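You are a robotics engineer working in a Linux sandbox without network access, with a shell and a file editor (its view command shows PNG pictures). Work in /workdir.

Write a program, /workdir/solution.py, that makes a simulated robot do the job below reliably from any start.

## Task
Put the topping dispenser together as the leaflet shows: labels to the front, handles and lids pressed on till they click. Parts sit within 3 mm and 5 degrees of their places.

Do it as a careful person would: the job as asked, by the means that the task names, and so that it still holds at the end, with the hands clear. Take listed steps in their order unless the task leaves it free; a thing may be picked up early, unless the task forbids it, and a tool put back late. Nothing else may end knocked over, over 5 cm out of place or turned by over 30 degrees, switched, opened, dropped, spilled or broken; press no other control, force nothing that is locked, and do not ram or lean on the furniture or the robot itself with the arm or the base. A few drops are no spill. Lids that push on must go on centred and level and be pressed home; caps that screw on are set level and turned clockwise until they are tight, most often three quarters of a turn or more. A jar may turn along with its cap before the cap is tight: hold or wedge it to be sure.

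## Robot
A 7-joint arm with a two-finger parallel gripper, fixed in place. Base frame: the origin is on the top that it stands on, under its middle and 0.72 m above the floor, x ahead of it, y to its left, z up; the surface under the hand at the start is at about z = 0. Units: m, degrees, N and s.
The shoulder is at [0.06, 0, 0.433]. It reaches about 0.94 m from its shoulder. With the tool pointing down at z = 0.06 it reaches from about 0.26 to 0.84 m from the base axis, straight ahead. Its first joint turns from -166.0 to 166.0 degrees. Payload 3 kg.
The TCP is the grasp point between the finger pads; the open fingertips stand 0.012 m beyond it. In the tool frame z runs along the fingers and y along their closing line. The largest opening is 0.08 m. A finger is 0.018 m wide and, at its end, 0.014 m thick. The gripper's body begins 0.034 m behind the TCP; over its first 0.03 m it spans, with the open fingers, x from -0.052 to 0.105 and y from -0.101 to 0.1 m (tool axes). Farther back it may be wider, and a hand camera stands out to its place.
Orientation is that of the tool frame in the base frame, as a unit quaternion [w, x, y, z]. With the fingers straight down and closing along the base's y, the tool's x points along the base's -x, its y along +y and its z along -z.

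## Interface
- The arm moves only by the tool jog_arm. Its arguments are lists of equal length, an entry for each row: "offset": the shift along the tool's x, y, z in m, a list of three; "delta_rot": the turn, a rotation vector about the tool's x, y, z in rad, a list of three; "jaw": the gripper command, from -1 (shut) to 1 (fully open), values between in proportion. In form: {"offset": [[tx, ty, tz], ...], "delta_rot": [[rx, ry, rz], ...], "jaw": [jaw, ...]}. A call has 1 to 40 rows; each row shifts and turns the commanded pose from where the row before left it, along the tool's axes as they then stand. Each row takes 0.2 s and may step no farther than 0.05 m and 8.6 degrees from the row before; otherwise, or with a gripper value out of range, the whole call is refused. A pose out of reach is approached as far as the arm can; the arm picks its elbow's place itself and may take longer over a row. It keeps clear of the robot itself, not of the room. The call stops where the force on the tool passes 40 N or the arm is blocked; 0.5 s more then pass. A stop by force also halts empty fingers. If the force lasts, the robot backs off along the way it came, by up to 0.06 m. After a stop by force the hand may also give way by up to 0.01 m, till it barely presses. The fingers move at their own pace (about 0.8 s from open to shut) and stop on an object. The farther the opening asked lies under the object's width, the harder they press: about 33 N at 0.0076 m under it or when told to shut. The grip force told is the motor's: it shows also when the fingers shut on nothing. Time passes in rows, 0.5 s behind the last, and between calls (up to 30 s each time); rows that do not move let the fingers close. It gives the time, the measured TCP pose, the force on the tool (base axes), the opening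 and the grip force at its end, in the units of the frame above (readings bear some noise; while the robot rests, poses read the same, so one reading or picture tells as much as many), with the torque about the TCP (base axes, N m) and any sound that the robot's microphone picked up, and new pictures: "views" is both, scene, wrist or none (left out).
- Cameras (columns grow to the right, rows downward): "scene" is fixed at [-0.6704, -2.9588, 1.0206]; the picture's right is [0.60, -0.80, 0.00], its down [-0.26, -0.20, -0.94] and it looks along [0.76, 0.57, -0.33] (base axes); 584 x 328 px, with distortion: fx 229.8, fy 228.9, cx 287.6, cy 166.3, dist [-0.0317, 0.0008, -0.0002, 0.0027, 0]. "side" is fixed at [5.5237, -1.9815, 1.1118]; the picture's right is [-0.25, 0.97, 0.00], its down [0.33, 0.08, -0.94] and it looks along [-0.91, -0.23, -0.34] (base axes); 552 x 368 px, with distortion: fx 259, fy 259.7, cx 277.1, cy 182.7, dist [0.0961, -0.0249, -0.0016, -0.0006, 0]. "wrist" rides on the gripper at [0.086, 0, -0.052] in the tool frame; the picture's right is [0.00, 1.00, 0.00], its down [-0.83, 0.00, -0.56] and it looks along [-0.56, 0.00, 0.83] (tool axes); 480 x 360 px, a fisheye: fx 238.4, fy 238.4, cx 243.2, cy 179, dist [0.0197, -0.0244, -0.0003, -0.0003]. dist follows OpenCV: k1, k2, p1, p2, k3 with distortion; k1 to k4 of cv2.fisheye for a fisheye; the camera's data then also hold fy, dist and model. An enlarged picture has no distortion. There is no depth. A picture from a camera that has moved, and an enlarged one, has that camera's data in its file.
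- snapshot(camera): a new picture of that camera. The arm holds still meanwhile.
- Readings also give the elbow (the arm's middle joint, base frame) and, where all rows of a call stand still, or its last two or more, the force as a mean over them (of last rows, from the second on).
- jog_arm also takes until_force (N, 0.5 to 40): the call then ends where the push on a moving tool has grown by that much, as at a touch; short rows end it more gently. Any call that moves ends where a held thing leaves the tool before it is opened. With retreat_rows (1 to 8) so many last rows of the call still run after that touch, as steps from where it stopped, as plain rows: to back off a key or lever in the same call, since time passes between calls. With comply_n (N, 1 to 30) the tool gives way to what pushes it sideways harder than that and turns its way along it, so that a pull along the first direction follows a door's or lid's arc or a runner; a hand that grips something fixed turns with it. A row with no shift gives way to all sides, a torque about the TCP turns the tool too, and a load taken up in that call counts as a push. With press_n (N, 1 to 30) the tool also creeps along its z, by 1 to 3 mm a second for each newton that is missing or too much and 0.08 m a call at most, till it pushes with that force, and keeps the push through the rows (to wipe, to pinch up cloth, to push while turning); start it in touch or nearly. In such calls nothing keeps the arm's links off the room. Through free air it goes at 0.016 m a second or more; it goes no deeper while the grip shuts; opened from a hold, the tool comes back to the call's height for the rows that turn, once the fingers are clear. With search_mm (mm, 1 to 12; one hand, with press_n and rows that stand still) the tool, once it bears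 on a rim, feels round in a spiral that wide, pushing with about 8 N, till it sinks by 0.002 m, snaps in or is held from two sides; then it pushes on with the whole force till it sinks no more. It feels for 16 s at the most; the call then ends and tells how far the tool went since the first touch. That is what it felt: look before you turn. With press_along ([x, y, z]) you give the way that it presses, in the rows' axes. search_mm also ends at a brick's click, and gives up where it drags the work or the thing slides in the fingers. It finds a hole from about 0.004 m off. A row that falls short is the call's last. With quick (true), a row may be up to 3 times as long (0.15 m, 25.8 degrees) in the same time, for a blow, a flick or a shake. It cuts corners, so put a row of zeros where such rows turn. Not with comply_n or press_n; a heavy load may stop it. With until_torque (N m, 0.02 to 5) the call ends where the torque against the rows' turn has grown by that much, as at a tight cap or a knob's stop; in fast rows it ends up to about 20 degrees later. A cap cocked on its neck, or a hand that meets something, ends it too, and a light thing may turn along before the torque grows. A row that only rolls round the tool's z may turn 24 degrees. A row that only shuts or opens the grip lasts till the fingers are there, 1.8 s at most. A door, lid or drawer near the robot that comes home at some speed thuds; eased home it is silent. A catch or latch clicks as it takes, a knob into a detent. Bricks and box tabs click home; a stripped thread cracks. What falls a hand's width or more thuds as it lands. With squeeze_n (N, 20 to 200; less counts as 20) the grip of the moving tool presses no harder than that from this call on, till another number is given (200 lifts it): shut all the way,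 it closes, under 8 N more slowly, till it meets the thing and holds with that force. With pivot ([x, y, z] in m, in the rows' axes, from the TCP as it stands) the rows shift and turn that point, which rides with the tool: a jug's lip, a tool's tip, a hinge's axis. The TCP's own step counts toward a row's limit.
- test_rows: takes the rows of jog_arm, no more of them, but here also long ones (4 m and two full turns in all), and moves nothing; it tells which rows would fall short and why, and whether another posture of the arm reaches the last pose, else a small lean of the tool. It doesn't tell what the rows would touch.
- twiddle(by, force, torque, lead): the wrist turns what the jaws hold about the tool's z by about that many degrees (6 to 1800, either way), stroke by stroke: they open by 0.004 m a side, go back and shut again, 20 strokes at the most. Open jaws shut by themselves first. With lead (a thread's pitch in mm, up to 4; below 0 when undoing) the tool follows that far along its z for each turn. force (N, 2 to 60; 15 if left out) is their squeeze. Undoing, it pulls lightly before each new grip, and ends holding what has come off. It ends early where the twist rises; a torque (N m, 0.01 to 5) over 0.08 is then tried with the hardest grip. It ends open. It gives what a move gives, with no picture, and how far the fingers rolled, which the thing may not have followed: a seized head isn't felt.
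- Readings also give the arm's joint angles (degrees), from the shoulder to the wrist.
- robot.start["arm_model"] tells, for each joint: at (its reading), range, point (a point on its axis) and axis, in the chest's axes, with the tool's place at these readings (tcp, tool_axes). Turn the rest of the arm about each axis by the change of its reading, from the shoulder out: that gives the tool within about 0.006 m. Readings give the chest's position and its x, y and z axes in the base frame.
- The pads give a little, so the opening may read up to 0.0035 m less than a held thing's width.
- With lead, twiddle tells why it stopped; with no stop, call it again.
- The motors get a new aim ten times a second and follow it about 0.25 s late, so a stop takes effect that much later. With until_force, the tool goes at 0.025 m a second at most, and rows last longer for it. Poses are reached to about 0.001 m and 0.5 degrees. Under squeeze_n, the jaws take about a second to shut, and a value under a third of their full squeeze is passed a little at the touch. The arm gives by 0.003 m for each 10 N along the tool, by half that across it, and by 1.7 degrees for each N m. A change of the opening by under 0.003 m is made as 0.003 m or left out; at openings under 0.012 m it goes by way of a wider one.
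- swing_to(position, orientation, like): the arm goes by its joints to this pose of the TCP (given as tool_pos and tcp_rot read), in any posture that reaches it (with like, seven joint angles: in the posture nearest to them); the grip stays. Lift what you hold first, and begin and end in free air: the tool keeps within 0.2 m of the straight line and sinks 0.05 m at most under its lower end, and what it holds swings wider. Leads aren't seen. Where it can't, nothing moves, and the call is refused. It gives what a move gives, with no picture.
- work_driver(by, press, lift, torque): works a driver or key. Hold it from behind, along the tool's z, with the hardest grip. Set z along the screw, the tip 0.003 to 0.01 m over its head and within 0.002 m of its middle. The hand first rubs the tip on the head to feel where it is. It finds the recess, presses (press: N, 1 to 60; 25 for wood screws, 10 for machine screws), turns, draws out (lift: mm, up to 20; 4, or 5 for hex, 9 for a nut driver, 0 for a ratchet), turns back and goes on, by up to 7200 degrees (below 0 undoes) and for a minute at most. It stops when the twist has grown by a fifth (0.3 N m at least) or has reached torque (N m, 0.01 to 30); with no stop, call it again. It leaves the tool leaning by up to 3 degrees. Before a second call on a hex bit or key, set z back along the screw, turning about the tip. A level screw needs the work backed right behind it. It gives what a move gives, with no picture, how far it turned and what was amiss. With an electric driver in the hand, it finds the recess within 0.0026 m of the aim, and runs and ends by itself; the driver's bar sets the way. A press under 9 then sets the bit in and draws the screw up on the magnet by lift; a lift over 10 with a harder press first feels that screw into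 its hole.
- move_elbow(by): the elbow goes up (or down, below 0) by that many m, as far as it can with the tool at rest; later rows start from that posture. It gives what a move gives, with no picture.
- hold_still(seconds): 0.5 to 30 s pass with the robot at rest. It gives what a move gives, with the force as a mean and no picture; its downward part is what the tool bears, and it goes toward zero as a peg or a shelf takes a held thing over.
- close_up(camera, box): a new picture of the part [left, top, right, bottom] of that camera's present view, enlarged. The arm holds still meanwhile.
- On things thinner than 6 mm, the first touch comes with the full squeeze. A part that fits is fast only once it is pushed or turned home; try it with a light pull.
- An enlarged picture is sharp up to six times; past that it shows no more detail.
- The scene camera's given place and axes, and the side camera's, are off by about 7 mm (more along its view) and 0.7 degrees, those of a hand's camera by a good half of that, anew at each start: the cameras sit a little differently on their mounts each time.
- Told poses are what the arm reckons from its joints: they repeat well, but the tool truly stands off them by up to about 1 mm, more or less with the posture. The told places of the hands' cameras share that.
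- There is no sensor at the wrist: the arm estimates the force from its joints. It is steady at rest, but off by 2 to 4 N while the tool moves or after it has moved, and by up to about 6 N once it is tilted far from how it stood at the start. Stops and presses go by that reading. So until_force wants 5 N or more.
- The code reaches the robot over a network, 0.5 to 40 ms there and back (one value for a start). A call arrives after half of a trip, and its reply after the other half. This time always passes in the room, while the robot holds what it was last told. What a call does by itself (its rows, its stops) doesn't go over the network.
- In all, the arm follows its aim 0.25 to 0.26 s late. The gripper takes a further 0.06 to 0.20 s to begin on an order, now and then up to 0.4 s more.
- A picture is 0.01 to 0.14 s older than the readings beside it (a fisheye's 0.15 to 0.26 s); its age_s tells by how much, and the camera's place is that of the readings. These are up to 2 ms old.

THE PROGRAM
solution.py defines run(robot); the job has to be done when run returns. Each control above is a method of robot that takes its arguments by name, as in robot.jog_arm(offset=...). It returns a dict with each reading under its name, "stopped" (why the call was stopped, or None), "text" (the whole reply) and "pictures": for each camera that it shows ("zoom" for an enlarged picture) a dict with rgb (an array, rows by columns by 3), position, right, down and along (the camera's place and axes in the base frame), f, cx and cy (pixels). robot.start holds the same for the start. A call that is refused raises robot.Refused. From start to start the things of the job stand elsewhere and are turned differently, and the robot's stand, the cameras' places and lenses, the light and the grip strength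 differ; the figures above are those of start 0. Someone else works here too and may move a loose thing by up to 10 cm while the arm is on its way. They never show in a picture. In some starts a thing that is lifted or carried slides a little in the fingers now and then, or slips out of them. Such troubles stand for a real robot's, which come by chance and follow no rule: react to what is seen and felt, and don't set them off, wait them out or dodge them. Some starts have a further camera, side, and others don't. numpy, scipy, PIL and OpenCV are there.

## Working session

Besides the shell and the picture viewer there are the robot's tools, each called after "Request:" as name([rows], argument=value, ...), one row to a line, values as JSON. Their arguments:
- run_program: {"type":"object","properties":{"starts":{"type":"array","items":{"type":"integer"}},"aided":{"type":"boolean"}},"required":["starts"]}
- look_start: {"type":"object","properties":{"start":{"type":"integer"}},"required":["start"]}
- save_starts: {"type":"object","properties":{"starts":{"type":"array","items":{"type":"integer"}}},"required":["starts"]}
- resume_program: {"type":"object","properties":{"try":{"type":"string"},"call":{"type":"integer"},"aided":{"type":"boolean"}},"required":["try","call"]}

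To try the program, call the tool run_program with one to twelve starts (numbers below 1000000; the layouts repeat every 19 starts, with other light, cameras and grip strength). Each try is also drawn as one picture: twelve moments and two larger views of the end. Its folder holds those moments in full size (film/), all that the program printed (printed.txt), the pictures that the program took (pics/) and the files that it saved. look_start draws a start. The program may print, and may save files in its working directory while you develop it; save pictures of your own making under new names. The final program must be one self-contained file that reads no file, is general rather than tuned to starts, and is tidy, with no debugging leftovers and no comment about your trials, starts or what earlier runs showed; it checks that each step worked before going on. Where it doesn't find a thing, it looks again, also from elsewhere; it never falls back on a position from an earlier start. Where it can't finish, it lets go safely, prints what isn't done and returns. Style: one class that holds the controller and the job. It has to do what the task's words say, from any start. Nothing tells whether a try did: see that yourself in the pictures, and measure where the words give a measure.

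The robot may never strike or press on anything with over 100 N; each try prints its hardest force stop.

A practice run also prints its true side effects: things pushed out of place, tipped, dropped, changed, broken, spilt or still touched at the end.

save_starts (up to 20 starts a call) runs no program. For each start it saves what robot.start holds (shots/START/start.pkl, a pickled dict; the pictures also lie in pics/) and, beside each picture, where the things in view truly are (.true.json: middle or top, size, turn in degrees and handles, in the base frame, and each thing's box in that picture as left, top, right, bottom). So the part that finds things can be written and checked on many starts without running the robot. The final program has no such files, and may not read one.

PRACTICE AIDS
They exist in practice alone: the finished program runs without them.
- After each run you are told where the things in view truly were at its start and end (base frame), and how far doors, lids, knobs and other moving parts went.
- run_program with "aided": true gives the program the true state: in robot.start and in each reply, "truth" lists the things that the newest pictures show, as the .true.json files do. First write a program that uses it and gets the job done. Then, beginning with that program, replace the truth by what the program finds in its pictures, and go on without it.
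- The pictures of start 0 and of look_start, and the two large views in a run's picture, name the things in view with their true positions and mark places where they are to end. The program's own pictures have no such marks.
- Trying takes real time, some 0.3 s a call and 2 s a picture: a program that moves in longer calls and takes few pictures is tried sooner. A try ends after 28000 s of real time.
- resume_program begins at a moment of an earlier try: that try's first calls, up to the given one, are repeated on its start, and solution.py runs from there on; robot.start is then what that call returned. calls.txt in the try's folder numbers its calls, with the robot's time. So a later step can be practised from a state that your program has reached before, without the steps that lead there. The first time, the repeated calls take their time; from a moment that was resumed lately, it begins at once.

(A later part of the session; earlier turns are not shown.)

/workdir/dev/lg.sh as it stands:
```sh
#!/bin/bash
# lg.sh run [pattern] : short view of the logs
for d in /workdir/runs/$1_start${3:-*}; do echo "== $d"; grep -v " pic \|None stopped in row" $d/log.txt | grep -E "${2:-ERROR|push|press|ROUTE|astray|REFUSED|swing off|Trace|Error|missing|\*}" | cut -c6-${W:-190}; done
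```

Request:
run_program(starts=[80,81,82,83,84,85,86,87,88,89,90,91], aided=true)

```text
start 80: the program ran to its end; ended at 1256 s after 626 calls; force stops 0; side effects: none; picture: runs/049_start80/film.png
truly, at the start (base frame, m): dispenser stand middle [0.373, 0.285, 0.053], turned -99.0 degrees; chute middle [0.409, -0.041, 0.042], turned 93.0 degrees; paddle wheel middle [0.536, 0.029, 0.018], turned 144.0 degrees; green hopper middle [0.396, 0.496, 0.048], turned -40.0 degrees; chute middle [0.537, 0.195, 0.042], turned -174.0 degrees; paddle wheel middle [0.532, 0.429, 0.018], turned -174.0 degrees; orange hopper middle [0.436, 0.05, 0.048], turned 118.0 degrees; dispenser handle middle [0.427, 0.129, 0.01], turned 86.0 degrees; hopper lid middle [0.466, -0.118, 0.013], turned -10.0 degrees; dispenser handle middle [0.488, 0.272, 0.01], turned -158.0 degrees; hopper lid middle [0.487, 0.542, 0.013], turned 101.0 degrees
truly, at the end (base frame, m): dispenser stand middle [0.373, 0.285, 0.053], turned -99.0 degrees; chute middle [0.384, 0.334, 0.119], turned -99.0 degrees; green hopper middle [0.396, 0.496, 0.048], turned -40.0 degrees; chute middle [0.368, 0.235, 0.119], turned 81.0 degrees; orange hopper middle [0.363, -0.04, 0.048], turned 0.0 degrees; dispenser handle middle [0.127, -0.057, 0.016], turned -117.0 degrees; hopper lid middle [0.466, -0.118, 0.013], turned -10.0 degrees; dispenser handle middle [0.324, 0.242, 0.13], turned -99.0 degrees
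truly, parts that move: breakfast box left inner wall turns from 90 (shut) to 0 (open) degrees: 0 at the start, 0 to 0 on the way, 0 at the end; breakfast box left wall top turns from 90 (shut) to 0 (open) degrees: 0 at the start, 0 to 0 on the way, 0 at the end; breakfast box left outer wall turns from 90 (shut) to 0 (open) degrees: -0 at the start, -0 to -0 on the way, -0 at the end; breakfast box left front ear turns from 90 (shut) to 0 (open) degrees: -0 at the start, -0 to -0 on the way, -0 at the end; breakfast box left back ear turns from 90 (shut) to 0 (open) degrees: 0 at the start, 0 to 0 on the way, 0 at the end; breakfast box left lid wing turns from 90 (shut) to 0 (open) degrees: 0 at the start, 0 to 0 on the way, 0 at the end
Stopped: no handle is to be seen
Not fitted: left handle, left hopper, right hopper, left lid, right lid

start 81: the program ran to its end; ended at 1148 s after 695 calls; force stops 0; side effects: none; picture: runs/049_start81/film.png
truly, at the start (base frame, m): dispenser stand middle [0.237, 0.355, 0.053], turned 105.0 degrees; chute middle [0.293, -0.023, 0.042], turned 29.0 degrees; paddle wheel middle [0.415, 0.097, 0.018], turned 176.0 degrees; green hopper middle [0.282, 0.566, 0.048], turned -11.0 degrees; chute middle [0.397, 0.644, 0.042], turned -77.0 degrees; paddle wheel middle [0.403, 0.404, 0.018], turned -160.0 degrees; orange hopper middle [0.329, 0.164, 0.048], turned -35.0 degrees; dispenser handle middle [0.439, 0.251, 0.01], turned -84.0 degrees; hopper lid middle [0.402, -0.047, 0.013], turned 133.0 degrees; dispenser handle middle [0.387, 0.29, 0.01], turned 104.0 degrees; hopper lid middle [0.409, 0.543, 0.013], turned 95.0 degrees
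truly, at the end (base frame, m): dispenser stand middle [0.237, 0.355, 0.053], turned 105.0 degrees; chute middle [0.221, 0.403, 0.119], turned 105.0 degrees; green hopper middle [0.247, 0.306, 0.199], turned 105.0 degrees; chute middle [0.247, 0.306, 0.119], turned -75.0 degrees; orange hopper middle [0.221, 0.403, 0.199], turned 105.0 degrees; dispenser handle middle [0.262, 0.414, 0.13], turned 105.0 degrees; hopper lid middle [0.247, 0.306, 0.252], turned -165.0 degrees; dispenser handle middle [0.288, 0.318, 0.13], turned -74.0 degrees; hopper lid middle [0.221, 0.403, 0.252], turned -165.0 degrees
truly, parts that move: breakfast box left outer wall turns from 90 (shut) to 0 (open) degrees: -0 at the start, -0 to -0 on the way, -0 at the end; breakfast box left back ear turns from 90 (shut) to 0 (open) degrees: 0 at the start, 0 to 0 on the way, 0 at the end; breakfast box front wall turns from 90 (shut) to 0 (open) degrees: 0 at the start, 0 to 0 on the way, 0 at the end; breakfast box left lid wing turns from 90 (shut) to 0 (open) degrees: 0 at the start, 0 to 0 on the way, 0 at the end; breakfast box left inner wall turns from 90 (shut) to 0 (open) degrees: 0 at the start, 0 to 0 on the way, 0 at the end; breakfast box left wall top turns from 90 (shut) to 0 (open) degrees: 0 at the start, 0 to 0 on the way, 0 at the end; breakfast box left front ear turns from 90 (shut) to 0 (open) degrees: -0 at the start, -0 to -0 on the way, -0 at the end
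The dispenser is put together.

start 82: the program ran to its end; ended at 897 s after 547 calls; force stops 0; side effects: none; picture: runs/049_start82/film.png
truly, at the start (base frame, m): dispenser stand middle [0.378, -0.001, 0.053], turned -133.0 degrees; chute middle [0.254, -0.282, 0.042], turned -74.0 degrees; paddle wheel middle [0.389, -0.301, 0.018], turned 99.0 degrees; green hopper middle [0.576, 0.063, 0.048], turned 48.0 degrees; chute middle [0.454, -0.114, 0.042], turned -105.0 degrees; paddle wheel middle [0.578, -0.044, 0.018], turned 153.0 degrees; orange hopper middle [0.225, -0.107, 0.048], turned -105.0 degrees; dispenser handle middle [0.475, -0.247, 0.01], turned 27.0 degrees; hopper lid middle [0.33, -0.378, 0.013], turned 31.0 degrees; dispenser handle middle [0.536, -0.184, 0.01], turned -114.0 degrees; hopper lid middle [0.793, 0.062, 0.013], turned 61.0 degrees
truly, at the end (base frame, m): dispenser stand middle [0.378, -0.001, 0.053], turned -133.0 degrees; chute middle [0.347, -0.04, 0.119], turned 47.0 degrees; paddle wheel middle [0.342, -0.035, 0.13], turned -133.0 degrees; green hopper middle [0.415, 0.034, 0.199], turned -133.0 degrees; chute middle [0.415, 0.034, 0.119], turned -133.0 degrees; paddle wheel middle [0.41, 0.039, 0.13], turned -133.0 degrees; orange hopper middle [0.347, -0.039, 0.199], turned -133.0 degrees; dispenser handle middle [0.383, 0.064, 0.13], turned -133.0 degrees; hopper lid middle [0.347, -0.039, 0.252], turned -43.0 degrees; dispenser handle middle [0.315, -0.01, 0.13], turned -133.0 degrees; hopper lid middle [0.415, 0.034, 0.252], turned 137.0 degrees; leaflet middle [0.369, 0.307, 0.133], turned 53.0 degrees
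truly, parts that move: breakfast box left inner wall turns from 90 (shut) to 0 (open) degrees: 0 at the start, 0 to 0 on the way, 0 at the end; breakfast box left wall top turns from 90 (shut) to 0 (open) degrees: 0 at the start, 0 to 0 on the way, 0 at the end; breakfast box left front ear turns from 90 (shut) to 0 (open) degrees: -0 at the start, -0 to -0 on the way, -0 at the end; breakfast box left outer wall turns from 90 (shut) to 0 (open) degrees: -0 at the start, -0 to -0 on the way, -0 at the end
The dispenser is put together.

start 83: the program ran to its end; ended at 894 s after 523 calls; force stops 0; side effects: none; picture: runs/049_start83/film.png
truly, at the start (base frame, m): dispenser stand middle [0.264, 0.259, 0.053], turned -102.0 degrees; chute middle [0.46, 0.236, 0.042], turned -174.0 degrees; paddle wheel middle [0.455, 0.043, 0.018], turned -161.0 degrees; green hopper middle [0.238, 0.535, 0.048], turned 69.0 degrees; chute middle [0.354, 0.443, 0.042], turned 162.0 degrees; paddle wheel middle [0.495, 0.49, 0.018], turned -161.0 degrees; orange hopper middle [0.34, 0.018, 0.048], turned -152.0 degrees; dispenser handle middle [0.385, 0.171, 0.01], turned 97.0 degrees; hopper lid middle [0.472, -0.058, 0.013], turned 70.0 degrees; dispenser handle middle [0.49, 0.327, 0.01], turned 95.0 degrees; hopper lid middle [0.445, 0.591, 0.013], turned 95.0 degrees; leaflet middle [0.041, 0.52, 0.133], turned 85.0 degrees; apple juice pack middle [0.245, 0.745, 0.016], turned 174.0 degrees
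truly, at the end (base frame, m): dispenser stand middle [0.264, 0.259, 0.053], turned -102.0 degrees; chute middle [0.257, 0.21, 0.119], turned -102.0 degrees; paddle wheel middle [0.27, 0.31, 0.13], turned -102.0 degrees; green hopper middle [0.278, 0.308, 0.199], turned -102.0 degrees; chute middle [0.278, 0.308, 0.119], turned -102.0 degrees; orange hopper middle [0.257, 0.21, 0.199], turned -102.0 degrees; dispenser handle middle [0.215, 0.219, 0.13], turned 78.0 degrees; hopper lid middle [0.257, 0.21, 0.252], turned 168.0 degrees; dispenser handle middle [0.235, 0.317, 0.13], turned 78.0 degrees; hopper lid middle [0.278, 0.308, 0.252], turned 168.0 degrees; leaflet middle [0.041, 0.52, 0.133], turned 85.0 degrees
truly, parts that move: breakfast box left inner wall turns from 90 (shut) to 0 (open) degrees: 0 at the start, 0 to 0 on the way, 0 at the end; breakfast box left wall top turns from 90 (shut) to 0 (open) degrees: 0 at the start, 0 to 0 on the way, 0 at the end; breakfast box left outer wall turns from 90 (shut) to 0 (open) degrees: -0 at the start, -0 to -0 on the way, -0 at the end; breakfast box left back ear turns from 90 (shut) to 0 (open) degrees: 0 at the start, 0 to 0 on the way, 0 at the end; breakfast box left lid wing turns from 90 (shut) to 0 (open) degrees: 0 at the start, 0 to 0 on the way, 0 at the end; breakfast box left front ear turns from 90 (shut) to 0 (open) degrees: -0 at the start, -0 to -0 on the way, -0 at the end
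The dispenser is put together.

start 84: the program ran to its end; ended at 1054 s after 628 calls; force stops 0; side effects: none; picture: runs/049_start84/film.png
truly, at the start (base frame, m): dispenser stand middle [0.309, 0.514, 0.053], turned 2.0 degrees; chute middle [0.312, 0.179, 0.042], turned 109.0 degrees; paddle wheel middle [0.497, 0.053, 0.018], turned 176.0 degrees; green hopper middle [0.464, 0.577, 0.048], turned 1.0 degrees; chute middle [0.339, 0.365, 0.042], turned 125.0 degrees; paddle wheel middle [0.468, 0.364, 0.018], turned -146.0 degrees; orange hopper middle [0.37, 0.065, 0.048], turned 43.0 degrees; hopper lid middle [0.362, -0.037, 0.013], turned -33.0 degrees; hopper lid middle [0.491, 0.5, 0.013], turned 98.0 degrees; leaflet middle [0.061, 0.458, 0.133], turned 93.0 degrees; apple juice pack middle [0.245, 0.695, 0.016], turned 174.0 degrees
truly, at the end (base frame, m): dispenser stand middle [0.309, 0.514, 0.053], turned 2.0 degrees; chute middle [0.359, 0.519, 0.119], turned 2.0 degrees; green hopper middle [0.259, 0.516, 0.199], turned 1.0 degrees; chute middle [0.259, 0.516, 0.119], turned 2.0 degrees; paddle wheel middle [0.259, 0.51, 0.13], turned -178.0 degrees; orange hopper middle [0.358, 0.519, 0.199], turned 2.0 degrees; dispenser handle middle [0.36, 0.476, 0.13], turned -178.0 degrees; hopper lid middle [0.259, 0.516, 0.252], turned -179.0 degrees; dispenser handle middle [0.26, 0.474, 0.13], turned -178.0 degrees; hopper lid middle [0.358, 0.519, 0.252], turned -88.0 degrees; leaflet middle [0.061, 0.458, 0.133], turned 93.0 degrees
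truly, parts that move: breakfast box left inner wall turns from 90 (shut) to 0 (open) degrees: 0 at the start, 0 to 0 on the way, 0 at the end; breakfast box left back ear turns from 90 (shut) to 0 (open) degrees: 0 at the start, 0 to 0 on the way, 0 at the end; breakfast box left wall top turns from 90 (shut) to 0 (open) degrees: 0 at the start, 0 to 0 on the way, 0 at the end; breakfast box left lid wing turns from 90 (shut) to 0 (open) degrees: 0 at the start, 0 to 0 on the way, 0 at the end; breakfast box left outer wall turns from 90 (shut) to 0 (open) degrees: -0 at the start, -0 to -0 on the way, -0 at the end; breakfast box left front ear turns from 90 (shut) to 0 (open) degrees: -0 at the start, -0 to -0 on the way, -0 at the end; breakfast box front wall turns from 90 (shut) to 0 (open) degrees: 0 at the start, 0 to 0 on the way, 0 at the end; breakfast box back wall turns from 90 (shut) to 0 (open) degrees: -0 at the start, -0 to -0 on the way, -0 at the end
The dispenser is put together.

start 85: the program ran to its end; ended at 782 s after 474 calls; force stops 0; side effects: none; picture: runs/049_start85/film.png
truly, at the start (base frame, m): dispenser stand middle [0.29, 0.317, 0.053], turned -82.0 degrees; chute middle [0.347, 0.064, 0.042], turned -153.0 degrees; paddle wheel middle [0.479, 0.064, 0.018], turned -161.0 degrees; green hopper middle [0.431, 0.418, 0.048], turned 71.0 degrees; chute middle [0.432, 0.206, 0.042], turned 73.0 degrees; paddle wheel middle [0.412, 0.557, 0.018], turned -136.0 degrees; orange hopper middle [0.249, 0.139, 0.048], turned -56.0 degrees; dispenser handle middle [0.529, 0.237, 0.01], turned 109.0 degrees; hopper lid middle [0.53, -0.076, 0.013], turned 103.0 degrees; dispenser handle middle [0.452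, 0.32, 0.01], turned 90.0 degrees; hopper lid middle [0.428, 0.662, 0.013], turned 170.0 degrees; leaflet middle [0.091, 0.451, 0.133], turned 91.0 degrees
truly, at the end (base frame, m): dispenser stand middle [0.29, 0.317, 0.053], turned -82.0 degrees; chute middle [0.286, 0.367, 0.119], turned -83.0 degrees; paddle wheel middle [0.292, 0.267, 0.13], turned -82.0 degrees; green hopper middle [0.286, 0.367, 0.199], turned -83.0 degrees; chute middle [0.299, 0.267, 0.119], turned 97.0 degrees; orange hopper middle [0.3, 0.267, 0.199], turned -83.0 degrees; dispenser handle middle [0.256, 0.262, 0.13], turned 98.0 degrees; hopper lid middle [0.3, 0.267, 0.252], turned 97.0 degrees; dispenser handle middle [0.243, 0.361, 0.13], turned 98.0 degrees; hopper lid middle [0.286, 0.367, 0.252], turned 97.0 degrees; leaflet middle [0.091, 0.451, 0.133], turned 91.0 degrees
truly, parts that move: breakfast box lid turns from 90 (shut) to 0 (open) degrees: -0 at the start, -0 to -0 on the way, -0 at the end
The dispenser is put together.

start 86: the program ran to its end; ended at 846 s after 491 calls; force stops 0; side effects: none; picture: runs/049_start86/film.png
truly, at the start (base frame, m): dispenser stand middle [0.327, 0.21, 0.053], turned 94.0 degrees; chute middle [0.394, 0.041, 0.042], turned -118.0 degrees; paddle wheel middle [0.513, 0.047, 0.018], turned 157.0 degrees; green hopper middle [0.282, 0.55, 0.048], turned -178.0 degrees; chute middle [0.32, 0.404, 0.042], turned -114.0 degrees; paddle wheel middle [0.509, 0.301, 0.018], turned 154.0 degrees; orange hopper middle [0.343, -0.072, 0.048], turned 144.0 degrees; dispenser handle middle [0.438, 0.208, 0.01], turned -36.0 degrees; hopper lid middle [0.524, -0.088, 0.013], turned 163.0 degrees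; dispenser handle middle [0.438, 0.135, 0.01], turned 141.0 degrees; hopper lid middle [0.509, 0.554, 0.013], turned -118.0 degrees; leaflet middle [0.097, 0.474, 0.133], turned 102.0 degrees
truly, at the end (base frame, m): dispenser stand middle [0.327, 0.21, 0.053], turned 94.0 degrees; chute middle [0.321, 0.26, 0.119], turned -86.0 degrees; green hopper middle [0.327, 0.16, 0.199], turned 93.0 degrees; chute middle [0.327, 0.16, 0.119], turned -87.0 degrees; orange hopper middle [0.321, 0.26, 0.199], turned 94.0 degrees; dispenser handle middle [0.369, 0.162, 0.13], turned 93.0 degrees; hopper lid middle [0.327, 0.16, 0.252], turned -87.0 degrees; dispenser handle middle [0.363, 0.263, 0.13], turned -87.0 degrees; hopper lid middle [0.321, 0.26, 0.252], turned 94.0 degrees
truly, parts that move: breakfast box left inner wall turns from 90 (shut) to 0 (open) degrees: 0 at the start, 0 to 0 on the way, 0 at the end; breakfast box left wall top turns from 90 (shut) to 0 (open) degrees: 0 at the start, 0 to 0 on the way, 0 at the end; breakfast box left outer wall turns from 90 (shut) to 0 (open) degrees: -0 at the start, -0 to -0 on the way, -0 at the end; breakfast box left back ear turns from 90 (shut) to 0 (open) degrees: 0 at the start, 0 to 0 on the way, 0 at the end; breakfast box left front ear turns from 90 (shut) to 0 (open) degrees: -0 at the start, -0 to -0 on the way, -0 at the end
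The dispenser is put together.

start 87: the program ran to its end; ended at 877 s after 520 calls; force stops 0; side effects: none; picture: runs/049_start87/film.png
truly, at the start (base frame, m): dispenser stand middle [0.349, 0.332, 0.053], turned 111.0 degrees; chute middle [0.375, -0.052, 0.042], turned -44.0 degrees; paddle wheel middle [0.505, 0.085, 0.018], turned -159.0 degrees; green hopper middle [0.284, 0.522, 0.048], turned -163.0 degrees; chute middle [0.51, 0.302, 0.042], turned 112.0 degrees; paddle wheel middle [0.395, 0.55, 0.018], turned -153.0 degrees; orange hopper middle [0.263, 0.081, 0.048], turned -86.0 degrees; dispenser handle middle [0.542, 0.183, 0.01], turned 74.0 degrees; hopper lid middle [0.523, -0.029, 0.013], turned -70.0 degrees; dispenser handle middle [0.489, 0.386, 0.01], turned -78.0 degrees; hopper lid middle [0.479, 0.551, 0.013], turned -94.0 degrees
truly, at the end (base frame, m): dispenser stand middle [0.349, 0.332, 0.053], turned 111.0 degrees; chute middle [0.365, 0.284, 0.119], turned -69.0 degrees; paddle wheel middle [0.37, 0.286, 0.13], turned 111.0 degrees; green hopper middle [0.365, 0.285, 0.199], turned 111.0 degrees; chute middle [0.329, 0.378, 0.119], turned 111.0 degrees; paddle wheel middle [0.336, 0.381, 0.13], turned 111.0 degrees; orange hopper middle [0.329, 0.378, 0.199], turned 111.0 degrees; dispenser handle middle [0.37, 0.394, 0.13], turned -69.0 degrees; hopper lid middle [0.365, 0.285, 0.252], turned 21.0 degrees; dispenser handle middle [0.404, 0.299, 0.13], turned 111.0 degrees; hopper lid middle [0.329, 0.378, 0.252], turned 111.0 degrees
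truly, parts that move: breakfast box left inner wall turns from 90 (shut) to 0 (open) degrees: 0 at the start, 0 to 0 on the way, 0 at the end; breakfast box left wall top turns from 90 (shut) to 0 (open) degrees: 0 at the start, 0 to 0 on the way, 0 at the end; breakfast box left outer wall turns from 90 (shut) to 0 (open) degrees: -0 at the start, -0 to -0 on the way, -0 at the end; breakfast box left front ear turns from 90 (shut) to 0 (open) degrees: -0 at the start, -0 to -0 on the way, -0 at the end; breakfast box left back ear turns from 90 (shut) to 0 (open) degrees: 0 at the start, 0 to 0 on the way, 0 at the end
The dispenser is put together.

start 88: the program ran to its end; ended at 1200 s after 699 calls; force stops 0; side effects: none; picture: runs/049_start88/film.png
truly, at the start (base frame, m): dispenser stand middle [0.454, -0.035, 0.053], turned 128.0 degrees; chute middle [0.304, -0.074, 0.042], turned -120.0 degrees; paddle wheel middle [0.395, -0.343, 0.018], turned 111.0 degrees; green hopper middle [0.503, 0.105, 0.048], turned -55.0 degrees; chute middle [0.61, 0.052, 0.042], turned 41.0 degrees; paddle wheel middle [0.659, -0.015, 0.018], turned 151.0 degrees; orange hopper middle [0.309, -0.305, 0.048], turned -137.0 degrees; dispenser handle middle [0.463, -0.206, 0.01], turned 175.0 degrees; hopper lid middle [0.319, -0.418, 0.013], turned 60.0 degrees; dispenser handle middle [0.588, -0.128, 0.01], turned 123.0 degrees; hopper lid middle [0.768, 0.026, 0.013], turned 71.0 degrees; leaflet middle [0.337, 0.241, 0.133], turned 57.0 degrees
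truly, at the end (base frame, m): dispenser stand middle [0.454, -0.035, 0.053], turned 128.0 degrees; chute middle [0.483, -0.076, 0.119], turned -52.0 degrees; paddle wheel middle [0.489, -0.072, 0.13], turned -52.0 degrees; green hopper middle [0.484, -0.076, 0.199], turned 128.0 degrees; chute middle [0.421, 0.003, 0.119], turned -52.0 degrees; paddle wheel middle [0.427, 0.007, 0.13], turned 128.0 degrees; orange hopper middle [0.421, 0.003, 0.199], turned 128.0 degrees; dispenser handle middle [0.518, -0.049, 0.13], turned 128.0 degrees; hopper lid middle [0.421, 0.003, 0.252], turned 128.0 degrees; dispenser handle middle [0.455, 0.029, 0.13], turned 128.0 degrees; hopper lid middle [0.484, -0.076, 0.252], turned -142.0 degrees
truly, parts that move: breakfast box left inner wall turns from 90 (shut) to 0 (open) degrees: 0 at the start, 0 to 0 on the way, 0 at the end; breakfast box left wall top turns from 90 (shut) to 0 (open) degrees: 0 at the start, 0 to 0 on the way, 0 at the end; breakfast box left outer wall turns from 90 (shut) to 0 (open) degrees: -0 at the start, -0 to -0 on the way, -0 at the end; breakfast box left front ear turns from 90 (shut) to 0 (open) degrees: -0 at the start, -0 to -0 on the way, -0 at the end
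The dispenser is put together.

start 89: the program ran to its end; ended at 828 s after 494 calls; force stops 0; side effects: none; picture: runs/049_start89/film.png
truly, at the start (base frame, m): dispenser stand middle [0.292, 0.248, 0.053], turned 91.0 degrees; chute middle [0.466, 0.25, 0.042], turned 117.0 degrees; paddle wheel middle [0.456, 0.095, 0.018], turned -164.0 degrees; green hopper middle [0.415, 0.666, 0.048], turned 37.0 degrees; chute middle [0.286, 0.447, 0.042], turned -144.0 degrees; paddle wheel middle [0.432, 0.44, 0.018], turned -137.0 degrees; orange hopper middle [0.311, 0.029, 0.048], turned -22.0 degrees; dispenser handle middle [0.383, 0.088, 0.01], turned 101.0 degrees; hopper lid middle [0.491, -0.02, 0.013], turned 86.0 degrees; dispenser handle middle [0.393, 0.342, 0.01], turned 110.0 degrees; hopper lid middle [0.417, 0.552, 0.013], turned -43.0 degrees; leaflet middle [0.063, 0.457, 0.133], turned 90.0 degrees; apple juice pack middle [0.245, 0.745, 0.016], turned 174.0 degrees
truly, at the end (base frame, m): dispenser stand middle [0.292, 0.248, 0.053], turned 91.0 degrees; chute middle [0.289, 0.199, 0.119], turned 91.0 degrees; green hopper middle [0.289, 0.199, 0.199], turned 91.0 degrees; chute middle [0.288, 0.299, 0.119], turned 91.0 degrees; orange hopper middle [0.288, 0.299, 0.199], turned 91.0 degrees; dispenser handle middle [0.33, 0.199, 0.13], turned -90.0 degrees; hopper lid middle [0.288, 0.299, 0.252], turned -179.0 degrees; dispenser handle middle [0.332, 0.299, 0.13], turned -89.0 degrees; hopper lid middle [0.289, 0.199, 0.252], turned -179.0 degrees
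truly, parts that move: breakfast box left inner wall turns from 90 (shut) to 0 (open) degrees: 0 at the start, 0 to 0 on the way, 0 at the end; breakfast box left wall top turns from 90 (shut) to 0 (open) degrees: 0 at the start, 0 to 0 on the way, 0 at the end; breakfast box left outer wall turns from 90 (shut) to 0 (open) degrees: -0 at the start, -0 to -0 on the way, -0 at the end; breakfast box left front ear turns from 90 (shut) to 0 (open) degrees: -0 at the start, -0 to -0 on the way, -0 at the end
The dispenser is put together.

start 90: the program ran to its end; ended at 907 s after 539 calls; force stops 0; side effects: none; picture: runs/049_start90/film.png
truly, at the start (base frame, m): dispenser stand middle [0.246, 0.254, 0.053], turned 79.0 degrees; chute middle [0.347, 0.021, 0.042], turned 69.0 degrees; paddle wheel middle [0.501, 0.04, 0.018], turned 164.0 degrees; green hopper middle [0.377, 0.484, 0.048], turned -94.0 degrees; chute middle [0.275, 0.428, 0.042], turned -76.0 degrees; paddle wheel middle [0.479, 0.463, 0.018], turned -173.0 degrees; orange hopper middle [0.394, 0.136, 0.048], turned -80.0 degrees; dispenser handle middle [0.465, 0.186, 0.01], turned -63.0 degrees; hopper lid middle [0.469, -0.073, 0.013], turned -157.0 degrees; dispenser handle middle [0.366, 0.416, 0.01], turned 166.0 degrees; hopper lid middle [0.393, 0.688, 0.013], turned -146.0 degrees
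truly, at the end (base frame, m): dispenser stand middle [0.246, 0.254, 0.053], turned 79.0 degrees; chute middle [0.234, 0.206, 0.119], turned 79.0 degrees; paddle wheel middle [0.242, 0.205, 0.13], turned 79.0 degrees; green hopper middle [0.234, 0.206, 0.199], turned 79.0 degrees; chute middle [0.252, 0.305, 0.119], turned -101.0 degrees; orange hopper middle [0.252, 0.305, 0.199], turned 79.0 degrees; dispenser handle middle [0.278, 0.198, 0.13], turned 79.0 degrees; hopper lid middle [0.252, 0.305, 0.252], turned -101.0 degrees; dispenser handle middle [0.296, 0.296, 0.13], turned -102.0 degrees; hopper lid middle [0.234, 0.206, 0.252], turned 79.0 degrees
truly, parts that move: breakfast box left inner wall turns from 90 (shut) to 0 (open) degrees: 0 at the start, 0 to 0 on the way, 0 at the end; breakfast box left lid wing turns from 90 (shut) to 0 (open) degrees: 0 at the start, 0 to 0 on the way, 0 at the end; breakfast box left back ear turns from 90 (shut) to 0 (open) degrees: 0 at the start, 0 to 0 on the way, 0 at the end; breakfast box left front ear turns from 90 (shut) to 0 (open) degrees: -0 at the start, -0 to -0 on the way, -0 at the end; breakfast box back wall turns from 90 (shut) to 0 (open) degrees: -0 at the start, -0 to -0 on the way, -0 at the end; breakfast box front wall turns from 90 (shut) to 0 (open) degrees: 0 at the start, 0 to 0 on the way, 0 at the end; breakfast box lid turns from 90 (shut) to 0 (open) degrees: -0 at the start, -0 to -0 on the way, -0 at the end
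The dispenser is put together.

start 91: the program ran to its end; ended at 866 s after 518 calls; force stops 0; side effects: none; picture: runs/049_start91/film.png
truly, at the start (base frame, m): dispenser stand middle [0.335, 0.208, 0.053], turned 140.0 degrees; chute middle [0.376, 0.037, 0.042], turned -153.0 degrees; paddle wheel middle [0.508, 0.001, 0.018], turned -164.0 degrees; green hopper middle [0.417, 0.434, 0.048], turned 110.0 degrees; chute middle [0.43, 0.545, 0.042], turned -30.0 degrees; paddle wheel middle [0.509, 0.351, 0.018], turned -158.0 degrees; orange hopper middle [0.529, 0.117, 0.048], turned -106.0 degrees; dispenser handle middle [0.52, 0.19, 0.01], turned 136.0 degrees; hopper lid middle [0.435, -0.11, 0.013], turned 127.0 degrees; dispenser handle middle [0.494, 0.254, 0.01], turned 88.0 degrees; hopper lid middle [0.535, 0.613, 0.013], turned -13.0 degrees; leaflet middle [0.087, 0.491, 0.133], turned 88.0 degrees; apple juice pack middle [0.295, 0.695, 0.016], turned 174.0 degrees
truly, at the end (base frame, m): dispenser stand middle [0.335, 0.208, 0.053], turned 139.0 degrees; chute middle [0.371, 0.173, 0.119], turned -41.0 degrees; paddle wheel middle [0.301, 0.245, 0.13], turned 139.0 degrees; green hopper middle [0.37, 0.173, 0.199], turned 139.0 degrees; chute middle [0.295, 0.238, 0.119], turned -41.0 degrees; orange hopper middle [0.295, 0.238, 0.199], turned 139.0 degrees; dispenser handle middle [0.399, 0.206, 0.13], turned -40.0 degrees; hopper lid middle [0.295, 0.238, 0.252], turned -131.0 degrees; dispenser handle middle [0.324, 0.272, 0.13], turned -41.0 degrees; hopper lid middle [0.37, 0.173, 0.252], turned 139.0 degrees
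truly, parts that move: breakfast box back wall turns from 90 (shut) to 0 (open) degrees: -0 at the start, -0 to -0 on the way, -0 at the end; breakfast box front wall turns from 90 (shut) to 0 (open) degrees: 0 at the start, 0 to 0 on the way, 0 at the end; breakfast box left inner wall turns from 90 (shut) to 0 (open) degrees: 0 at the start, 0 to 0 on the way, 0 at the end; breakfast box left wall top turns from 90 (shut) to 0 (open) degrees: 0 at the start, 0 to 0 on the way, 0 at the end; breakfast box left outer wall turns from 90 (shut) to 0 (open) degrees: -0 at the start, -0 to -0 on the way, -0 at the end; breakfast box lid turns from 90 (shut) to 0 (open) degrees: -0 at the start, -0 to -0 on the way, -0 at the end
The dispenser is put together.
```

```bash
cd /workdir; grep -n -B14 -A8 "DROPPED" runs/049_start80/log.txt | cut -c1-200; W=130 dev/lg.sh 049 "DROPPED|HANGING|SHOVE|Trace|blocked" | cut -c1-150
```

```text
244- 964  626 grip handle 0.682 [-0.5 1.30 0.2 -0 1.40 0] 0.693 [-0.3 1.20 -0.6 -0.1 -0.5 0.1] T[0.2 1.70 0.1] y-31.2 t72
245- 964  626    pic 51
246- 973  632   * None stopped in row 9: the force on the tool changed by as much as was asked; the commanded pos [1.00 -0.2 1.90]
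247- 973  632 put handle [-0.2 -0.5 0.4 -0.1 0.3 0.2] [1.00 -0.2 1.90]
248- 979  637 cramped ()
249- 979  637 PLAN handle 0 fit 10 28.30 [0.439 51.15 0.135 119.30 0 10.00]
250- 985  643 look handle 0.595 [3.30 -5.40 0.5 0 -0 -0.9] T[-0.7 0.3 0.6] y-3.8 t89
251- 985  643    pic 52
252- 993  650 look handle 0.651 [-0 0.1 -0.4 -0 0 3.60] T[-0.7 0.4 -0.3] y-0.1 t89
253- 993  650    pic 53
254- 995  652 width 0.0311 [1.47 0.86 0.96]
255- 998  654 creep (55 [4.00 6.00 9.00 9.00 9.00 9.00 9.00 13.00 17.00 17.00 16.00 14.00 14.00 13.00])
256-1015  662   * thud stopped in row 10: the held thing left the tool; the commanded pose is now the measured on [2.10 1.30 -1.30]
257-1015  662 ERROR handle 0 the arm was stopped
258:1016  664 DROPPED handle [0.275 0.155 0.166] T[148.00 212.10 150.40] y-58.7 t87
259-1017  665 hop True True [7.00 -3.00 31.00 170.00 4.00 25.00 -61.00] [32.00 -7.00 5.00 171.00 2.00 29.00 -60.00]
260-1025    0    pic wide 10
261-1030    0    pic wide 11
262-1035    0    pic wide 12
263-1074  698 study handle 0.296
264-1074  698    pic 54
265-1074  698 not found handle white 0.33 [0.486 -0.133 0.016] T[359.20 -76.30 0.1] y16.1 t87
266-1079  702 study handle 0.32
== /workdir/runs/049_start80
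 664 DROPPED handle [0.275 0.155 0.166] T[148.00 212.10 150.40] y-58.7 t87
== /workdir/runs/049_start81
 349 DROPPED wheel [0.426 0.161 0.091] T[19.10 30.30 73.10] y-2.5 t90
 888 DROPPED lid [0.289 0.511 0.21] T[9.60 15.10 207.40] y-10.1 t145
== /workdir/runs/049_start82
 155 DROPPED hopper [0.26 -0.152 0.03] T[1.50 -8.20 29.90] y-176.8 t0
== /workdir/runs/049_start83
== /workdir/runs/049_start84
 244 DROPPED wheel [0.293 0.393 0.114] T[92.40 10.10 95.90] y-125.0 t90
 267 PLAN wheel None move SHOVE 21.30 [0.438 73.68 0.044 21.39 24.41 -15.48]
 342 DROPPED wheel [0.307 0.312 0.05] T[10.90 -10.60 32.20] y-10.6 t90
== /workdir/runs/049_start85
== /workdir/runs/049_start86
== /workdir/runs/049_start87
== /workdir/runs/049_start88
 305 DROPPED wheel [0.407 -0.274 0.077] T[30.70 62.90 58.50] y25.7 t90
 452 DROPPED handle [0.617 -0.111 0.047] T[-31.10 34.50 36.80] y61.6 t179
 715 DROPPED hopper [0.401 -0.02 0.184] T[-102.40 -125.00 183.90] y-166.6 t0
 824 DROPPED hopper [0.28 -0.146 0.056] T[-19.20 12.10 50.10] y177.0 t90
== /workdir/runs/049_start89
 660 DROPPED lid [0.416 0.034 0.027] T[2.00 -0.4 27.10] y1.7 t0
== /workdir/runs/049_start90
== /workdir/runs/049_start91
```

View /workdir/runs/049_start80/film.png

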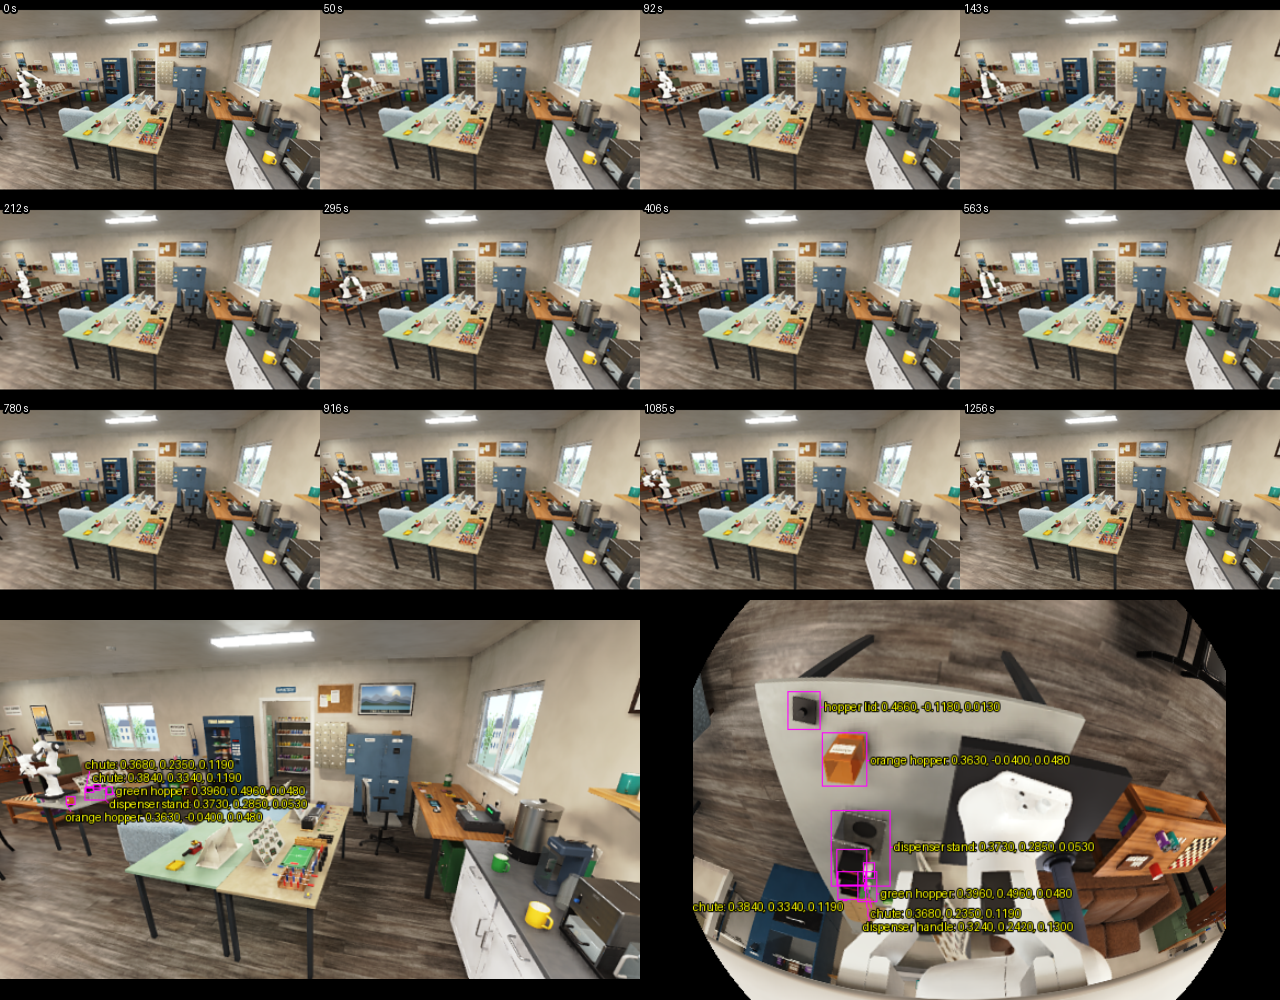

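```bash
cd /workdir/dev; cat slips.py | head -30; python3 slips.py 2>&1 | tail -70 | cut -c1-140
```

```text
from rp import *
import re,sys
for d in sorted(sum((glob.glob('/workdir/runs/%s_start*'%r) for r in sys.argv[1:]),[])):
    try: L=open(d+'/log.txt').read().splitlines()
    except: continue
    fs=sorted(glob.glob(d+'/d0*.pkl'))
    if len(fs)<15: continue
    S=[P for k,c,P,s,h in pickle.load(open(fs[14],'rb'))['things'] if k=='stand'][0]
    sab=-99; plan=''; 
    for i,l in enumerate(L):
        w=l.split()
        if len(w)<3: continue
        if w[2]=='SABOTAGE': sab=int(w[1])
        if w[2]=='PLAN': plan='fit' if ' fit ' in l else 'move'
        if w[2]=='DROPPED' and int(w[1])-sab>12:
            p=np.array(re.search(r'\[(.*?)\]',l).group(1).split(),float); q=np.linalg.solve(S,np.r_[p,1])[:3]*1000
            nxt=next((x for x in L[i:] if re.search(r'\d found (tumbled |below )?'+w[3],x) or 'FELL IN' in x),'')
            m=re.search(r'\[(.*?)\]',nxt); e=(np.linalg.solve(S,np.r_[np.array(m.group(1).split(),float),1])[:3]*1000).round() if m else nxt[10:]
            print(d.split('/')[-1][:3],d.split('start')[-1],w[3],plan,q.round().astype(int),'->',e)
```

```bash
cd /workdir/runs; for d in 03[0-9]_* 04[0-9]_*; do [ -f $d/log.txt ] || continue; n=$(grep -c DROPPED $d/log.txt); s=$(grep -c SABOTAGE $d/log.txt); ok=$(grep -c "put together" $d/printed.txt); echo "$d $n $s $ok $(head -1 $d/printed.txt | cut -c1-60)"; done > /tmp/all.txt; awk '$3==0{r++; n+=$2; ok+=$4} END{print r,"runs",n,"slips",ok,"ok"}' /tmp/all.txt; awk '$4==0' /tmp/all.txt; cd ../dev; python3 slips.py 034 035 036 037 038 039 040 049 | awk '{print}' | cut -c1-90
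```

```text
39 runs 32 slips 36 ok
030_start26 1 3 0 Stopped: the arm was stopped
030_start29 5 6 0 Stopped: the wheel has slid too far in the fingers
030_start30 6 6 0 Stopped: no chute is to be seen
030_start31 2 2 0 Stopped: no chute is to be seen
030_start33 6 5 0 Stopped: no wheel is to be seen
031_start29 5 4 0 Stopped: no chute could be brought into place
031_start37 2 2 0 Stopped: no wheel is to be seen
032_start20 5 4 0 Stopped: no lid could be brought into place
032_start22 4 4 0 Stopped: no hopper is to be seen
032_start23 4 4 0 Stopped: no handle is to be seen
032_start24 1 1 0 Stopped: the arm was stopped
032_start25 3 2 0 Stopped: there is no way to take a wheel and fit it
032_start27 1 1 0 Stopped: there is no way to take a chute and fit it
034_start39 4 0 0 Stopped: no hopper is to be seen
034_start49 1 0 0 Stopped: no handle is to be seen
035_start50 6 5 0 Stopped: no lid is to be seen
035_start54 1 1 0 Stopped: no chute is to be seen
035_start55 4 3 0 Stopped: the dispenser isn't where it stood
035_start59 5 5 0 Stopped: the hand can't get down to the lid
035_start60 4 4 0 Stopped: the handle doesn't go in
035_start61 2 1 0 Stopped: no chute is to be seen
036_start62 3 3 0 Stopped: no handle is to be seen
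036_start63 4 3 0 Stopped: there is no way to take a handle and fit it
036_start64 2 2 0 Stopped: no wheel is to be seen
036_start65 2 1 0 Stopped: there is no way to take a wheel and fit it
036_start66 3 2 0 Stopped: there is no way to take a handle and fit it
049_start80 1 0 0 Stopped: no handle is to be seen
034 38 wheel move [ -83 -160  112] -> [ -86. -156.   19.]
034 38 handle move [-213  -29   80] -> [-204.  -53.   11.]
034 38 handle fit [ -83 -123   92] -> [-52. -73.  18.]
034 38 handle fit [ -99 -190   39] -> [-150. -170.   11.]
034 38 handle move [-122 -185   49] -> [-117. -158.   11.]
034 39 handle fit [ -24 -131   69] -> [ -5. -74.  16.]
034 39 hopper fit [-52 -12 183] -> [-213. -152.   45.]
034 39 hopper move [-130 -215  116] -> [-177. -168.   47.]
034 39 hopper fit [-52  -7 182] -> 
034 42 handle move [279   9  96] -> [271.  14.  11.]
034 43 lid fit [-282   10   29] -> [-292.    9.   13.]
034 49 handle fit [ 48 -75 131] -> [98. 44. 91.]
035 50 wheel fit [  5 183  80] -> [ -5. 183.  18.]
035 51 wheel fit [ -41 -125  107] -> [ -32. -209.   18.]
035 51 lid fit [-187 -109   25] -> [-199.  -93.   13.]
035 52 handle fit [-254 -113   38] -> [-194. -108.   13.]
035 52 handle fit [-251 -112   47] -> [-238.  -69.   18.]
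035 52 handle move [ 197 -121   88] -> [271. -98.  13.]
035 55 handle fit [ 72 -86 206] -> [287. 158.  16.]
035 56 chute fit [-81 133  60] -> [-118.  112.   27.]
035 56 hopper fit [-65 186  50] -> [-126.  207.   26.]
035 56 lid fit [217 -56 160] -> [232. -65.  11.]
035 58 chute move [-63 -83  52] -> [ -93. -149.   28.]
035 58 chute fit [   2 -214   38] -> [   8. -236.   41.]
035 58 handle move [-186  -88   80] -> [-121.  -49.   17.]
035 58 handle fit [ -17 -160   48] -> [ -10. -164.   10.]
035 58 handle fit [ -67 -183   60] -> [ -52. -283.   16.]
035 61 chute move [149 116 138] -> 
036 63 chute fit [-14 134  53] -> [ 66. 187.  28.]
036 65 wheel fit [ 38 -76 201] -> [-32.  10.  29.]
036 66 handle move [ 34 176  74] -> [ 63. 273.  11.]
036 67 hopper fit [ -82 -119  127] -> [  23. -187.   28.]
040 74 handle move [ -97 -161   83] -> [-144. -178.   11.]
040 74 handle fit [ -64 -120  143] -> [-36. -62.  27.]
040 74 handle move [ 191 -117   48] -> [ 165. -129.   11.]
040 74 lid fit [227  -7 149] -> [227. -15.  14.]
040 75 handle fit [209 -51  37] -> [184. -66.  11.]
040 75 handle move [194 -55 142] -> [ -7. 324.  18.]
040 75 hopper fit [198 -75  41] -> [189. -67.  49.]
040 79 hopper fit [-109  180   46] -> [-122.  191.   48.]
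049 80 handle fit [144 -76 167] -> 
049 81 wheel move [-237 -133   91] -> [-260. -106.   17.]
049 81 lid fit [137 -92 210] -> [123. -76.  14.]
049 82 hopper move [191  16  30] -> [186.   9.  47.]
049 84 wheel fit [ -21 -122  115] -> [-112. -128.   19.]
049 84 wheel move [  -9 -204   51] -> [ -18. -188.   19.]
049 88 wheel fit [-159  185   77] -> [-189.  249.   18.]
049 88 handle move [-160  -81   47] -> [-206.  -84.   10.]
049 88 hopper fit [ 45  33 184] -> [ 74. 243.  28.]
049 88 hopper move [ 20 206  56] -> [-32. 227.  28.]
049 89 lid fit [-216 -121   27] -> [-215. -117.   13.]
```

```bash
cd /workdir; cat dev/dbg.py | cut -c1-220; cat src/b_init.py; tail -3 runs/044_start1004/calls.txt; cat runs/041_start69/printed.txt
```

```text
import time as _time, pickle as _pickle
_KIND={'dispenser stand':'stand','chute':'chute','paddle wheel':'wheel','green hopper':'hopper','orange hopper':'hopper','dispenser handle':'handle','hopper lid':'lid','leaflet':'leaflet'}
_T0=_time.time(); _LOG=open('log.txt','w'); _N=[0]; _W=[0]; _TR=[[]]
def _fmt(x):
    if isinstance(x,(float,np.floating)): return '%.3g'%x if abs(x)<1 else '%.2f'%x
    if isinstance(x,np.ndarray): return '['+' '.join(_fmt(float(round(v,3))) for v in x.ravel())+']'
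    if isinstance(x,(list,tuple)): return '('+' '.join(_fmt(v) for v in x)+')'
    if isinstance(x,dict): return '{'+' '.join('%s:%s'%(k,_fmt(v)) for k,v in x.items())+'}'
    return str(x)
def _log(self,*a):
    _LOG.write('%4.0f %4.0f '%(_time.time()-_T0,self.reading.get('clock',0))+' '.join(_fmt(x) for x in a)+'\n'); _LOG.flush()
def _delta(self,a,b,axes=None):
    R=np.eye(3) if axes is None else axes[:3,:3]
    return np.r_[(b[:3,3]-a[:3,3])@R*1000,Rotation.from_matrix(b[:3,:3]@a[:3,:3].T).as_rotvec(degrees=True)@R].round(1)
def _truth(self,thing,pose=None,rel=False):
    pose=thing.pose if pose is None else pose
    c=self.apply(pose,self.shapes[thing.kind].middle)
    ts=[t for t in _TR[0] if _KIND.get(t['name'])==thing.kind]
    if not ts: return 'T-'
    t=min(ts,key=lambda t:np.linalg.norm(t['centre']-c)); yaw=np.degrees(np.arctan2(pose[1,0],pose[0,0]))
    per={'chute':180,'lid':90,'handle':180}.get(thing.kind,360)
    out='T'+_fmt(((c-t['centre'])*1000).round(1))+' y%.1f t%s'%((yaw-t['yaw']+per/2)%per-per/2,t['tilt'])
    st=[u for u in _TR[0] if u['name']=='dispenser stand']
    if rel and st: out+=' rel'+_fmt(((np.array(t['centre'])-[*st[0]['centre'][:2],0])@self.turn('z',st[0]['yaw'])[:3,:3]*1000).round(1))+' %d'%((t['yaw']-st[0]['yaw']+180)%360-180)
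    return out
def _show(self,name,v,items):
    _N[0]+=1; sc=1.5
    im=cv2.resize((255*(v.rgb/255.)**0.6).astype('uint8'),None,fx=sc,fy=sc,interpolation=cv2.INTER_CUBIC)
    for kind,pose in items:
        shape=self.shapes[kind]
        idx,n,w=self.edges(v,shape,pose,[*[(self.shapes[k],p) for k,p in items if p is not pose],*self.hand(v)])
        if not len(idx): continue
        p=self.project(v,self.apply(pose,shape.points[idx])); m,c=self.find_edges(v,p,n,2)
        for q,mm,cc in zip(p,m,c):
            col=(0,255,0) if abs(mm)<0.8 and cc>0.3 else (255,255,0) if abs(mm)<1.5 and cc>0.3 else (255,0,255)
            cv2.circle(im,tuple(int(round(x*8)) for x in (q+0.5)*sc-0.5),10,col,-1,cv2.LINE_AA,3)
    cv2.imwrite('d%03d_%s_%s.jpg'%(_N[0],name,items[0][0]),im[::-1,::-1,::-1])
    keep={k:x for k,x in vars(v).items() if k not in('tones','hand')}
    _pickle.dump(dict(view=keep,items=items,mount=self.mount,grip=self.grip,things=[(t.kind,t.colour,t.pose,t.slot,t is self.held) for t in self.things],truth=_TR[0]),open('d%03d.pkl'%_N[0],'wb'))
    self.log('   pic',_N[0])
class _Spy:
    def __init__(s,r): s.r=r; s.start=r.start; s.Refused=r.Refused; _pickle.dump(r.start,open('start.pkl','wb'))
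    def __getattr__(s,n):
        f=getattr(s.r,n)
        def call(**k):
            out=f(**k)
            if out.get('truth'): _TR[0]=out['truth']
            for cam,p in (out.get('pictures') or {}).items():
                if cam=='wrist':
                    _W[0]+=1; _pickle.dump(dict(pic={k:v for k,v in p.items() if k!='rgb'},jpg=cv2.imencode('.png',p['rgb'])[1],truth=_TR[0],reading={k:v for k,v in out.items() if k not in('pictures','truth')}),open('w%0
                    _LOG.write('%4.0f %4.0f    pic wide %d\n'%(_time.time()-_T0,out.get('clock',0),_W[0]))
            return out
        return call
DispenserJob.log=_log; DispenserJob.delta=_delta; DispenserJob.truth=_truth; DispenserJob.show=_show
def run(robot):
    try: DispenserJob(_Spy(robot)).run()
    except Exception:
        import traceback; traceback.print_exc(); _LOG.write(traceback.format_exc()); _LOG.flush()
    def __init__(self, robot):
        self.robot = robot
        self.heard = ""
        self.jaw = 1.0
        self.note(robot.start)
        arm = robot.start["arm_model"]
        chest = np.array(robot.start["chest position"])
        self.joint_points = np.array(arm["point"]) + chest
        self.joint_axes = np.array(arm["axis"]) / np.linalg.norm(arm["axis"], axis=1, keepdims=True)
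        self.joint_zero = np.radians(arm["at"])
        self.joint_range = np.radians(np.array(arm["range"]) + (1, -1))
        self.tool_zero = self.tool.copy()
        self.shoulder = self.joint_points[1]
        self.wide = self.read_picture(robot.start["pictures"]["wrist"])
        self.mount = np.eye(4)

        self.shapes = self.make_shapes()
        self.stand = self.thing("stand", None, self.shift(z=-1.0))
        self.stand_known = False
        self.things = [self.thing("robot", None, self.shift(*self.shoulder[:2])), self.stand]
        self.held = None
        self.grip = self.first_grip = None
        self.width = 0.0
        self.refuge = None
        self.returns = 0
        self.rounds = itertools.cycle(self.ROUNDS)
        self.colours = self.PARTS["hopper"].colours
        self.table = list(self.block((-0.05, 0.05), (-0.05, 0.05), [0])[:, :2])
        self.lost = None
        self.searches = len(self.ROUNDS)
        self.tried = None
        self.failed = []
        self.random = np.random.default_rng(0)

    @staticmethod
    def thing(kind, colour, pose, slot=None):
        """A thing on the map. fronts lists the turns about z that may bring its label to the front; it is
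        leaning if it lies on something, and new until the place where it lies is known to have room."""
        fronts = [0, 90, 180, 270] if kind == "hopper" else [0]
        return SimpleNamespace(kind=kind, colour=colour, pose=pose, slot=slot, fronts=fronts, leaning=False, new=True)

477 883.0 s close_up
478 895.0 s swing_to
479 896.0 s jog_arm
[ 0.  -0.3  0.1] [-0.5  0.2 -0.7] None False
[0.  9.6 0.4] [ 0.3 -2.7 -0.7] snap False
```

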